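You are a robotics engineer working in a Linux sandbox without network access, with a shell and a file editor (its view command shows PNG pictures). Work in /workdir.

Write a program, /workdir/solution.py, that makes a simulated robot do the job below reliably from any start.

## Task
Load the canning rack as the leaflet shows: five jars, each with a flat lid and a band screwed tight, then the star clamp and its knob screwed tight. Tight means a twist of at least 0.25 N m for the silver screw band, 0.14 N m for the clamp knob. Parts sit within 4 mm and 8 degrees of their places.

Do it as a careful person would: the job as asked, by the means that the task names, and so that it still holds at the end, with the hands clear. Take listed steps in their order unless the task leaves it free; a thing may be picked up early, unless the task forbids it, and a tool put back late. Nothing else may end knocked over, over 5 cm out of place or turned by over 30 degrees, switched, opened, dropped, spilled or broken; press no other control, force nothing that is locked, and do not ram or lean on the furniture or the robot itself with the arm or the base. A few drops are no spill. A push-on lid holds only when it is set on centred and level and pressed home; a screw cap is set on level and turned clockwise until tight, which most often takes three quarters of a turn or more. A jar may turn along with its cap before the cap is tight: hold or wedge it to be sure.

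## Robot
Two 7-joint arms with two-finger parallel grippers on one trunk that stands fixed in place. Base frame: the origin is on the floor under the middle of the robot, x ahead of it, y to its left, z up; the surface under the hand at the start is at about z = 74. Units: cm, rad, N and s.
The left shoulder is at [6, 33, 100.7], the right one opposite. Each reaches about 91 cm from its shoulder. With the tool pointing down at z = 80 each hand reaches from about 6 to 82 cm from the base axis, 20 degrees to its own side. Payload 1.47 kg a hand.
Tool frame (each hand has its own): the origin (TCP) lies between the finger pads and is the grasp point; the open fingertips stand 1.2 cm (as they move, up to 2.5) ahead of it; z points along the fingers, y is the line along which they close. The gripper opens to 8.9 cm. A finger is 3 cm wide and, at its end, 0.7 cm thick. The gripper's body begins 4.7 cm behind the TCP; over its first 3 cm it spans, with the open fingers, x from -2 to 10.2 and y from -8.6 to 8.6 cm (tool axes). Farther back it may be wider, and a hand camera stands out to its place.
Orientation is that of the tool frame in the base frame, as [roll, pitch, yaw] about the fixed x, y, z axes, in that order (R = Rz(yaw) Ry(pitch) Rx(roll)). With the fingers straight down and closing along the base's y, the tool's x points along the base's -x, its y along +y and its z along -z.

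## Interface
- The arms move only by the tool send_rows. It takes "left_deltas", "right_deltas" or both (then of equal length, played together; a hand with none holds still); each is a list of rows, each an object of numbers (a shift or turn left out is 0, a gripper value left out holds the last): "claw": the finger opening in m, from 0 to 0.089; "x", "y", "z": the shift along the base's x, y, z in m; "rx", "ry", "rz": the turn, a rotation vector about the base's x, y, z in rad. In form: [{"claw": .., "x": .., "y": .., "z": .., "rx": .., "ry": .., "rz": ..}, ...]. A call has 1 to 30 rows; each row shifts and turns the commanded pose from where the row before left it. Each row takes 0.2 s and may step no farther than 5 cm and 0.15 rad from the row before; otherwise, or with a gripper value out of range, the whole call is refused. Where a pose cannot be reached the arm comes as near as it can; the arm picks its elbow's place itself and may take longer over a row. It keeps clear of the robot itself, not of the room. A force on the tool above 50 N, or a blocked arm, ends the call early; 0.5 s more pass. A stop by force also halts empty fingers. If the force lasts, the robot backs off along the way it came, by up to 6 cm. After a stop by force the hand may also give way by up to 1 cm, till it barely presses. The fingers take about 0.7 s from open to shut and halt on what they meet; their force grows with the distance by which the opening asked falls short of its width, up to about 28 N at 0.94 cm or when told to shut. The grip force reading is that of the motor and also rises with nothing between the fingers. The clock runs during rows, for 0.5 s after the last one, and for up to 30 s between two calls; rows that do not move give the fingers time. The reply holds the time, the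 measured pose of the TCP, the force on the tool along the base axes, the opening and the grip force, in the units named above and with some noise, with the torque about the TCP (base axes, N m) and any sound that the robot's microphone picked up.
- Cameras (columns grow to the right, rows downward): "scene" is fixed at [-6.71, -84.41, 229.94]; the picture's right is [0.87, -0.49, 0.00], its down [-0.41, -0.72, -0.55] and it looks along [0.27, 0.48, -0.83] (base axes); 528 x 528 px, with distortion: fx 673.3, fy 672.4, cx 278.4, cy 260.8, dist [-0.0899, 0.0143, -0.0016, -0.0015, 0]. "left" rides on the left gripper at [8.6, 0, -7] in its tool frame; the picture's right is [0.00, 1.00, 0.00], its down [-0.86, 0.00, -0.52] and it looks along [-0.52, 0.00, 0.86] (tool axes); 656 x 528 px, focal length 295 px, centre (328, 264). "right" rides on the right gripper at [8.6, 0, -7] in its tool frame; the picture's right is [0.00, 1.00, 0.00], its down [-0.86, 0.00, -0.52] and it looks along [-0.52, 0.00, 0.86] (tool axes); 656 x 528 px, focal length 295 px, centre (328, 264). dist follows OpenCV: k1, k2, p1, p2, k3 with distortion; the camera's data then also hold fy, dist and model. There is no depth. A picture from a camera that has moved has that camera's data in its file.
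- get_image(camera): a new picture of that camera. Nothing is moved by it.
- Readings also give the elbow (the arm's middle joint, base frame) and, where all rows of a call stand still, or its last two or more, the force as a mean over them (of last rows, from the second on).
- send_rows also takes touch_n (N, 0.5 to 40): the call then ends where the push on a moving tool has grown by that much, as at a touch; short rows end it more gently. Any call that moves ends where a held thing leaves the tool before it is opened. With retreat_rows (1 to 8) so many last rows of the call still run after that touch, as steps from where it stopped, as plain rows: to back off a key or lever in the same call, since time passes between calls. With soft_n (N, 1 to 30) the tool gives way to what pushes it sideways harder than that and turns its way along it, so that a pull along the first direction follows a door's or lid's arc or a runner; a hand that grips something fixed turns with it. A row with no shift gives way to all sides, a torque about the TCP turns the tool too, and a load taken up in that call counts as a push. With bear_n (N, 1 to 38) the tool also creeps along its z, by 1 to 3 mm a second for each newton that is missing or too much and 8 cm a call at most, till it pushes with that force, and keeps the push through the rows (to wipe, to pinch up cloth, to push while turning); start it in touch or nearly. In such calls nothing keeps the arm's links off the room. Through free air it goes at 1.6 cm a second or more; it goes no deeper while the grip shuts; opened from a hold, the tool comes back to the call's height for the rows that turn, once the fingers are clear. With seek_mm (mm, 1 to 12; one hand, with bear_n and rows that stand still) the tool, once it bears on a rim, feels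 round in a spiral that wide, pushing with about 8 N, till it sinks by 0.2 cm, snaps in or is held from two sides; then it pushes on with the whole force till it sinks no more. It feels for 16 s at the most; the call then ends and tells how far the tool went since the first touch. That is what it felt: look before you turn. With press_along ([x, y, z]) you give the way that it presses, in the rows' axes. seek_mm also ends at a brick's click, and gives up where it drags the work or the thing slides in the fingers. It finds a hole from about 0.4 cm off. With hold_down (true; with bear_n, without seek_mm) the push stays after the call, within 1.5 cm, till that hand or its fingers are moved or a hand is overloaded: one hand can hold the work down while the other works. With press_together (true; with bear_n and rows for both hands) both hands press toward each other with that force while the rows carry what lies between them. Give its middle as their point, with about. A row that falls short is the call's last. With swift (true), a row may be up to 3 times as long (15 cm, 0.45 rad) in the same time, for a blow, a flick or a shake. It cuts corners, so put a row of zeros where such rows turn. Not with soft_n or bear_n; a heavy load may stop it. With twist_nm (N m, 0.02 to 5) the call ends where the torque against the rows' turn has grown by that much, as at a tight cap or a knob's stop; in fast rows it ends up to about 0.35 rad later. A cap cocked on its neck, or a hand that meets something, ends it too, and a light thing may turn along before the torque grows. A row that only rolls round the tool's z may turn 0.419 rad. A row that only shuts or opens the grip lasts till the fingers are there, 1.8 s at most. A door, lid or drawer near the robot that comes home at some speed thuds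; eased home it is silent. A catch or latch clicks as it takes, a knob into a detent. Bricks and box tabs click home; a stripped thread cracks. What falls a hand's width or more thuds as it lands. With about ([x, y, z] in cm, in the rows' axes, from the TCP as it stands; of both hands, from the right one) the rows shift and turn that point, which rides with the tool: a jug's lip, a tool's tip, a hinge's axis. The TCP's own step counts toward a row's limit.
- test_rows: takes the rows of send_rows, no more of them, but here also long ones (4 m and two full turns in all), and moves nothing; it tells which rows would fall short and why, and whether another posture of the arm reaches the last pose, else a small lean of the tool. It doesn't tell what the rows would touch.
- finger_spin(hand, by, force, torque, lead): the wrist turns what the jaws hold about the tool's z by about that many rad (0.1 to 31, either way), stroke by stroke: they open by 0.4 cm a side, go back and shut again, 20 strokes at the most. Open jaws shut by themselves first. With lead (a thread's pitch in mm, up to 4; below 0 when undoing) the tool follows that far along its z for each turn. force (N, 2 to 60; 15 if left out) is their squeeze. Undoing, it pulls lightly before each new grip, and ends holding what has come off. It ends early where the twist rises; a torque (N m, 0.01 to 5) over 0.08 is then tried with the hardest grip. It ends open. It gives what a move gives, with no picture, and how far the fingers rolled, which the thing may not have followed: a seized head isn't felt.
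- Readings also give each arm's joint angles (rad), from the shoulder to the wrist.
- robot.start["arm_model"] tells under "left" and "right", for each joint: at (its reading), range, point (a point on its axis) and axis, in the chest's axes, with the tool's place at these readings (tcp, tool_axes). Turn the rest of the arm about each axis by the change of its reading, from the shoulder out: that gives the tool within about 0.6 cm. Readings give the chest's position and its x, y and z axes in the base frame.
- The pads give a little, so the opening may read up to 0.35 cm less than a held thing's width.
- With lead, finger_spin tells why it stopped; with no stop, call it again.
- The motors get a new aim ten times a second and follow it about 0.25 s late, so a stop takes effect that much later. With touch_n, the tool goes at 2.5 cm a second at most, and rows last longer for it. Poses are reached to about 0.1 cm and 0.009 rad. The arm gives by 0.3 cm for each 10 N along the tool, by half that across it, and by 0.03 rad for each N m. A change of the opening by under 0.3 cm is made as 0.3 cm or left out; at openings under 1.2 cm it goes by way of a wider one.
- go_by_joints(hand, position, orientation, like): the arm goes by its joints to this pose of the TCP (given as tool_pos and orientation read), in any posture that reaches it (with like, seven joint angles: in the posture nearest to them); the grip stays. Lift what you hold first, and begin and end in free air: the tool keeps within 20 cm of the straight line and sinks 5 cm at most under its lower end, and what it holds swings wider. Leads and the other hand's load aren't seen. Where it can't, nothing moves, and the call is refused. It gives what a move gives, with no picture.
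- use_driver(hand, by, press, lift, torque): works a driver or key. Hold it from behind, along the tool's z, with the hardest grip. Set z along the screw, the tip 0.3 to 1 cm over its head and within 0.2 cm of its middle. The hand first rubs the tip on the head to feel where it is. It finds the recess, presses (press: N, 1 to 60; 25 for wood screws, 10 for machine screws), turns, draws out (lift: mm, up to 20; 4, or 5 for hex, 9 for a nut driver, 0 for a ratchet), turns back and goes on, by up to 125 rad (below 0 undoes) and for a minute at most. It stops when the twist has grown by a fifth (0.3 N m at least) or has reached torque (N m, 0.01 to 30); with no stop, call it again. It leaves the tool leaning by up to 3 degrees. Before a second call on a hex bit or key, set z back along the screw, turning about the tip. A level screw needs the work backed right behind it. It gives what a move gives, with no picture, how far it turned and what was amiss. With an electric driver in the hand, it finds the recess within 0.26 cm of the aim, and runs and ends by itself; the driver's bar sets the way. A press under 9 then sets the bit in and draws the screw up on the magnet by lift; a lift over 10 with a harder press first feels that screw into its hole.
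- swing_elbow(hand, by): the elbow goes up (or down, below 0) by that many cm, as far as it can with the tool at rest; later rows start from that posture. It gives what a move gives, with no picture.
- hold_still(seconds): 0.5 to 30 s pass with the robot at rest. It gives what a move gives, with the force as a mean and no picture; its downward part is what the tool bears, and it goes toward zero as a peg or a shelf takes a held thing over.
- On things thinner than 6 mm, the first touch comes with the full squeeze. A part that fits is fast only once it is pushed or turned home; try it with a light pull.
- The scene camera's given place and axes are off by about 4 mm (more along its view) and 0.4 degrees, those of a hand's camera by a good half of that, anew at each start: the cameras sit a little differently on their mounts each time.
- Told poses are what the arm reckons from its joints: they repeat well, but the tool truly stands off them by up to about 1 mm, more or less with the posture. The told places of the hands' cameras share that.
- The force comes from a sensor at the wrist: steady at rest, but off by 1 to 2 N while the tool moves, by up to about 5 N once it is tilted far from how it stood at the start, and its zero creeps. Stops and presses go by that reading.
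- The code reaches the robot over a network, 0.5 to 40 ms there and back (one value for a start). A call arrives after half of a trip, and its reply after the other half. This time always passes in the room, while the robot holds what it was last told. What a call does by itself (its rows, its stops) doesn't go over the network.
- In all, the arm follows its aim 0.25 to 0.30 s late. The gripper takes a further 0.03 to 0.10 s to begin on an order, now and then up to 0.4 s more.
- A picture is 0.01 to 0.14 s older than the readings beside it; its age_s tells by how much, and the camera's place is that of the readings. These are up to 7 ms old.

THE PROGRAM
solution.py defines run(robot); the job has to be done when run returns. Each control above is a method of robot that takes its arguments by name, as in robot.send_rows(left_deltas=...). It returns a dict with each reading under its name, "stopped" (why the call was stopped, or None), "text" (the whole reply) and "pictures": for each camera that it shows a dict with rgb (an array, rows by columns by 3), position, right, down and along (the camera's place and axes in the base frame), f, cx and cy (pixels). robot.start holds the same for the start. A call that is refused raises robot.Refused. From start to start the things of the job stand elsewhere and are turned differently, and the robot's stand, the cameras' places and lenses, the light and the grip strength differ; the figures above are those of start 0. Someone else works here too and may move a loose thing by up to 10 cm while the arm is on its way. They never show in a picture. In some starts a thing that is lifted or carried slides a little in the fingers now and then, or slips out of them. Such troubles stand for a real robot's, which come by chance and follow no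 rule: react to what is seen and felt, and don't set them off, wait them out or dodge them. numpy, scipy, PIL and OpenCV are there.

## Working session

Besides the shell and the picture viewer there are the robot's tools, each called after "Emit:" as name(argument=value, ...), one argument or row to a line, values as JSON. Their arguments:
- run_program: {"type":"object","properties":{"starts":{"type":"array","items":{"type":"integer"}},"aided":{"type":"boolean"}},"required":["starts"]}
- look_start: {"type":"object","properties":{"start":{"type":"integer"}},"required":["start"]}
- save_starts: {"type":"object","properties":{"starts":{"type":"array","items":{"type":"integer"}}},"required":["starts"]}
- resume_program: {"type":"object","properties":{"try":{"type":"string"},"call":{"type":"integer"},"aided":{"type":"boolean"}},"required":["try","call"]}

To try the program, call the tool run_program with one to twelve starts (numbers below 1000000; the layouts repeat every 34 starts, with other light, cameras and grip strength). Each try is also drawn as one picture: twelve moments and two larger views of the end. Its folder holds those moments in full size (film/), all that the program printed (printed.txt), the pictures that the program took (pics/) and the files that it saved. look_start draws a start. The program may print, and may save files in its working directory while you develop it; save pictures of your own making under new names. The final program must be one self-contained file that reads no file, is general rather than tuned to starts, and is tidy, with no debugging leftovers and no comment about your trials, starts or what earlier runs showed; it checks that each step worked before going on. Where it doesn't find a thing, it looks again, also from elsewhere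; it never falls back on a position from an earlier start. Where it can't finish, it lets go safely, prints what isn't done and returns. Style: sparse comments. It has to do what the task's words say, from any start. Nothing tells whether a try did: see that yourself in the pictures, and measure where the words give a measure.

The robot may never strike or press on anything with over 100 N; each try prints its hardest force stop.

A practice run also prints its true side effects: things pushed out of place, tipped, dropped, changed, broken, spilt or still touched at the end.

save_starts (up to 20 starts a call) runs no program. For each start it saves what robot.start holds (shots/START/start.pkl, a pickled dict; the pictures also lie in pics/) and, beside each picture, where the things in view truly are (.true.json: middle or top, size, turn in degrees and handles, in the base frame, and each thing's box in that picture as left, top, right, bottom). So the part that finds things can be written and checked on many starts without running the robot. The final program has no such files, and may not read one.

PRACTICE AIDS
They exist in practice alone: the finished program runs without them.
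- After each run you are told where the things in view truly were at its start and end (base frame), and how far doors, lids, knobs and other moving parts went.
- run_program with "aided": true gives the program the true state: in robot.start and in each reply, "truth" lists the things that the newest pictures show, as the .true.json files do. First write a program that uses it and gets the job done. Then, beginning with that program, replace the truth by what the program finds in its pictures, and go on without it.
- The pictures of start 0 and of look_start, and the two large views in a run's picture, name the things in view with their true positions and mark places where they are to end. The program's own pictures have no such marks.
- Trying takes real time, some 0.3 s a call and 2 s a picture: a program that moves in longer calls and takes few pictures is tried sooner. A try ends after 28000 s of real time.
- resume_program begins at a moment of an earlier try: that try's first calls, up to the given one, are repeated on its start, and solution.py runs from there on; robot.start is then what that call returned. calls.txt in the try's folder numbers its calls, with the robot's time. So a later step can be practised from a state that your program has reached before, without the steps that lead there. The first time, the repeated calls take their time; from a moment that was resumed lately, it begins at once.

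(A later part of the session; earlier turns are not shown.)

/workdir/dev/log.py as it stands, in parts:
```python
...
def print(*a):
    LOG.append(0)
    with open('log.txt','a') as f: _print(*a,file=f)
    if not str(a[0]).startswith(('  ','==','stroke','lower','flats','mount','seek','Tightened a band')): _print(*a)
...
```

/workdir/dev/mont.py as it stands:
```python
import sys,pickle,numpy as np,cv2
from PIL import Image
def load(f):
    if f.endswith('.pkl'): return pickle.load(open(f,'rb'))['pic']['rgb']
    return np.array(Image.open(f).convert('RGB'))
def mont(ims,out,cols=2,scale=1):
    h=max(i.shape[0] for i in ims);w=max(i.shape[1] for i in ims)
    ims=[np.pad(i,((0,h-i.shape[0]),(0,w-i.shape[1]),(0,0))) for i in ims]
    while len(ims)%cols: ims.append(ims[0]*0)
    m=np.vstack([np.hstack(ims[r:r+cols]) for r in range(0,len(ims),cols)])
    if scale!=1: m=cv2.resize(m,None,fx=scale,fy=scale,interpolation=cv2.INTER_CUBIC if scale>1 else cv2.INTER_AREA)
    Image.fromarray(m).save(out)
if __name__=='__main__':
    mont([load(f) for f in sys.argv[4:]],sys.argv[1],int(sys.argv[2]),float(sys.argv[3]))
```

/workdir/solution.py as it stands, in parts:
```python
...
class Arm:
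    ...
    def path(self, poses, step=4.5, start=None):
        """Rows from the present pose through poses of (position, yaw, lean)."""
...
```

```bash
cd /workdir && cat > dev/t.py <<'E'
import sys,glob,cv2,numpy as np; sys.path.insert(0,'dev')
from mont import mont
ims=[]
for r in sorted(glob.glob('runs/040_start*')):
    fs=sorted(glob.glob(r+'/pics/*.png'),key=lambda p:int(p.split('/')[-1].split('_')[0]))
    for f in (fs[-4],fs[-1]):
        im=cv2.imread(f)[...,::-1].copy()[:360,128:528].copy(); cv2.putText(im,r[-3:],(5,35),0,1.1,(0,255,0),3); ims.append(im)
mont(ims,'dev/v.png',6,0.65)
E
python dev/t.py; cmp solution.py runs/040_start615/solution.py && echo same
python - <<'E'
import numpy as np
D={615:((65.5,10.0,-90),-90,[(73.0,10.1),(59.4,5.5),(59.3,14.3),(67.9,2.8),(67.7,17.1)]),
619:((61.5,9.2,-176),-108,[(62.1,1.7),(65.3,15.7),(54.6,6.2),(68.8,7.6),(56.5,14.9)]),
621:((64.1,17.6,-85),-85,[(67.1,10.6),(65.7,24.8),(57.6,21.4),(71.6,18.3),(58.5,12.5)]),
625:((60.8,19.8,82),-62,[(66.3,14.7),(57.6,12.9),(67.4,23.4),(53.3,20.7),(59.3,27.1)]),
630:((55.4,15.0,-90),-90,[(62.9,15.2),(49.3,10.5),(49.2,19.4),(57.8,7.8),(57.6,22.2)]),
633:((55.8,17.1,25),-47,[(48.4,16.0),(54.5,9.6),(52.5,23.8),(62.6,13.5),(61.2,22.3)]),
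637:((52.5,9.7,-96),-95,[(59.9,8.9),(55.4,16.7),(46.8,14.7),(54.1,2.4),(46.0,5.8)]),
638:((59.4,26.0,91),-126,[(65.3,30.6),(57.1,18.8),(51.7,25.9),(65.6,21.7),(56.8,33.1)]),
640:((57.8,20.1,-72),-71,[(62.4,14.1),(57.7,27.6),(50.6,22.3),(65.0,22.5),(53.5,13.9)]),
641:((56.5,16.1,-90),-89,[(58.9,9.0),(50.4,11.6),(50.3,20.5),(64.1,16.1),(58.7,23.3)]),
643:((62.8,4.1,-75),-76,[(70.1,6.1),(58.0,-1.7),(55.7,6.7),(66.9,-2.2),(63.1,11.7)]),
644:((52.5,10.4,-93),-92,[(60.1,10.1),(46.5,14.9),(55.0,17.5),(54.5,3.2),(46.2,6.1)])}
for s,((x,y,a),b,J) in D.items():
    H=np.array([[x+7.5*np.cos(t),y+7.5*np.sin(t)] for t in np.radians(a+90+72*np.arange(5))])
    print(s,'jar off max %.2f'%max(np.linalg.norm(H-j,axis=1).min() for j in J),'star turn',(b-a+36)%72-36)
E
```

```text
same
615 jar off max 0.17 star turn 0
619 jar off max 0.22 star turn -4
621 jar off max 0.19 star turn 0
625 jar off max 0.22 star turn 0
630 jar off max 0.20 star turn 0
633 jar off max 0.24 star turn 0
637 jar off max 0.21 star turn 1
638 jar off max 0.20 star turn -1
640 jar off max 0.20 star turn 1
641 jar off max 0.14 star turn 1
643 jar off max 0.14 star turn -1
644 jar off max 0.28 star turn 1
```

View /workdir/dev/v.png

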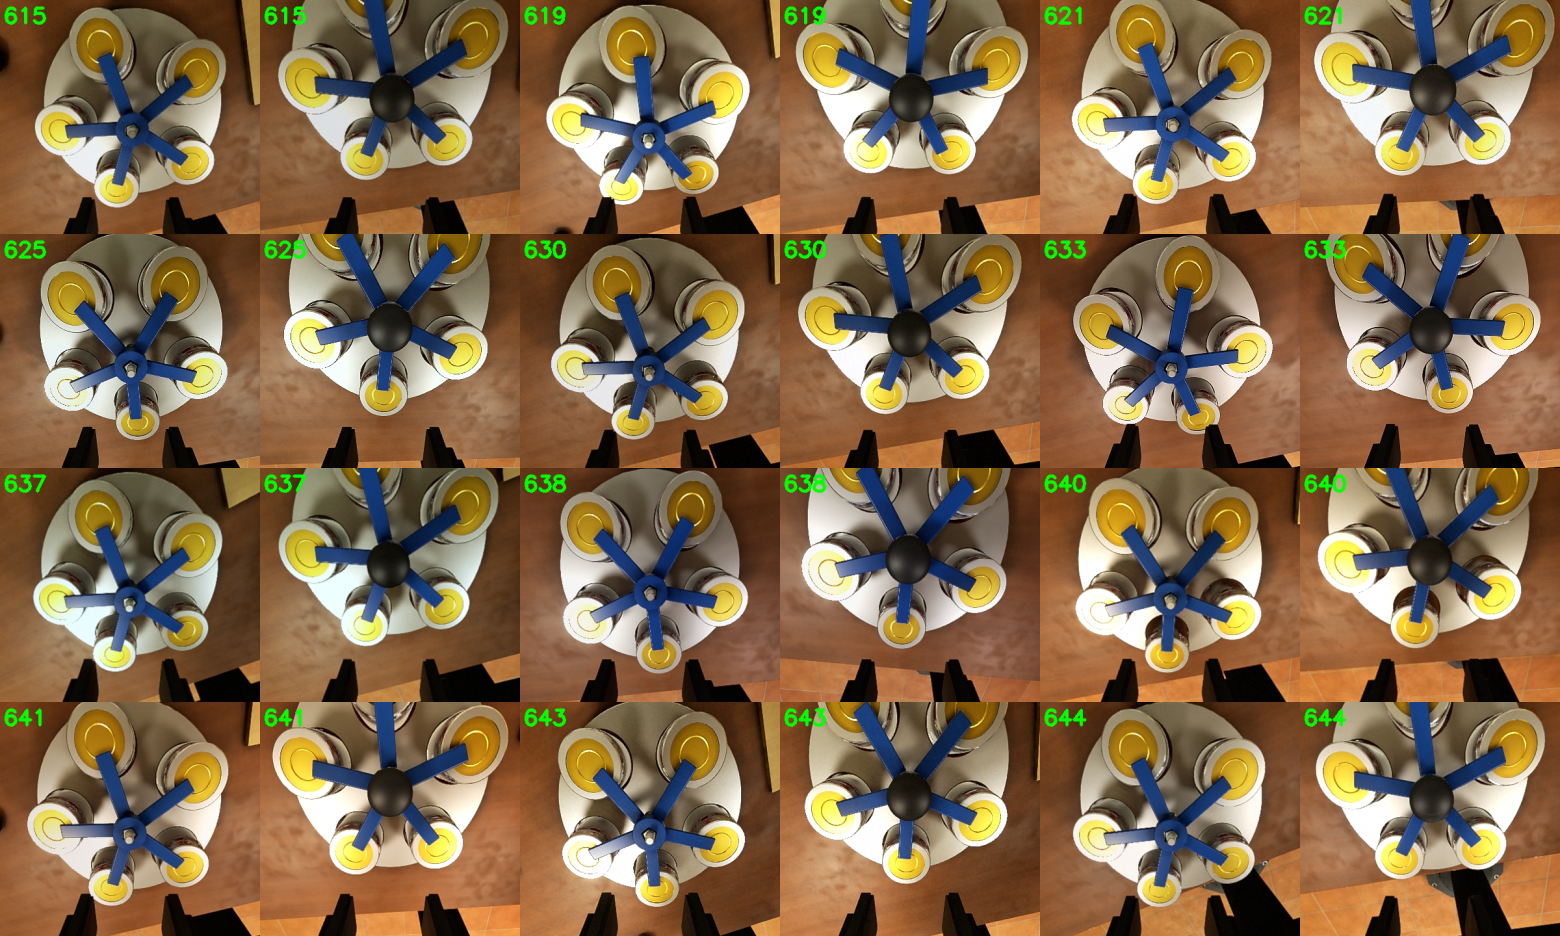

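View /workdir/runs/040_start640/film.png

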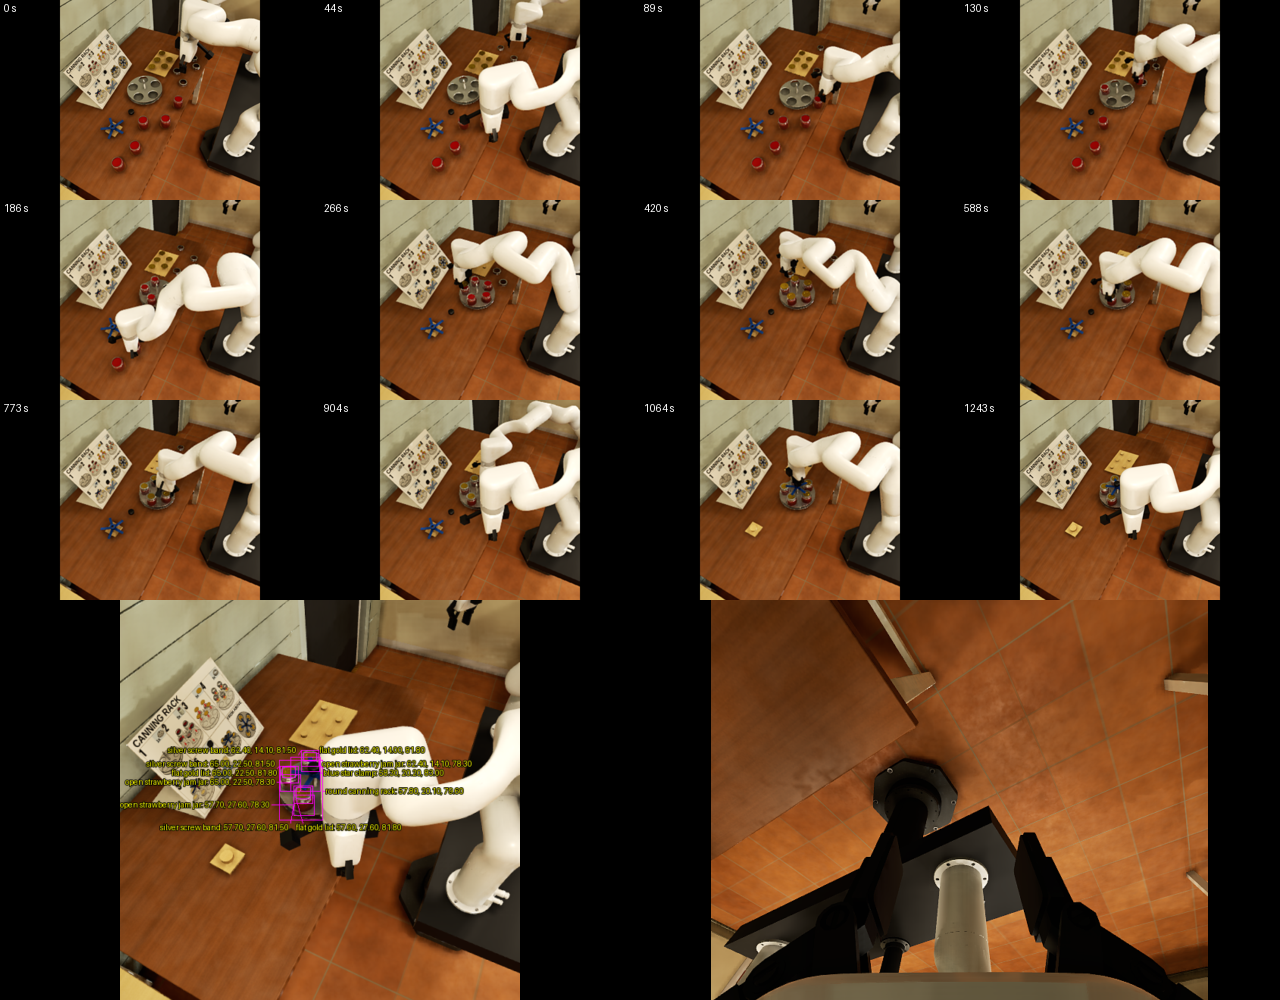

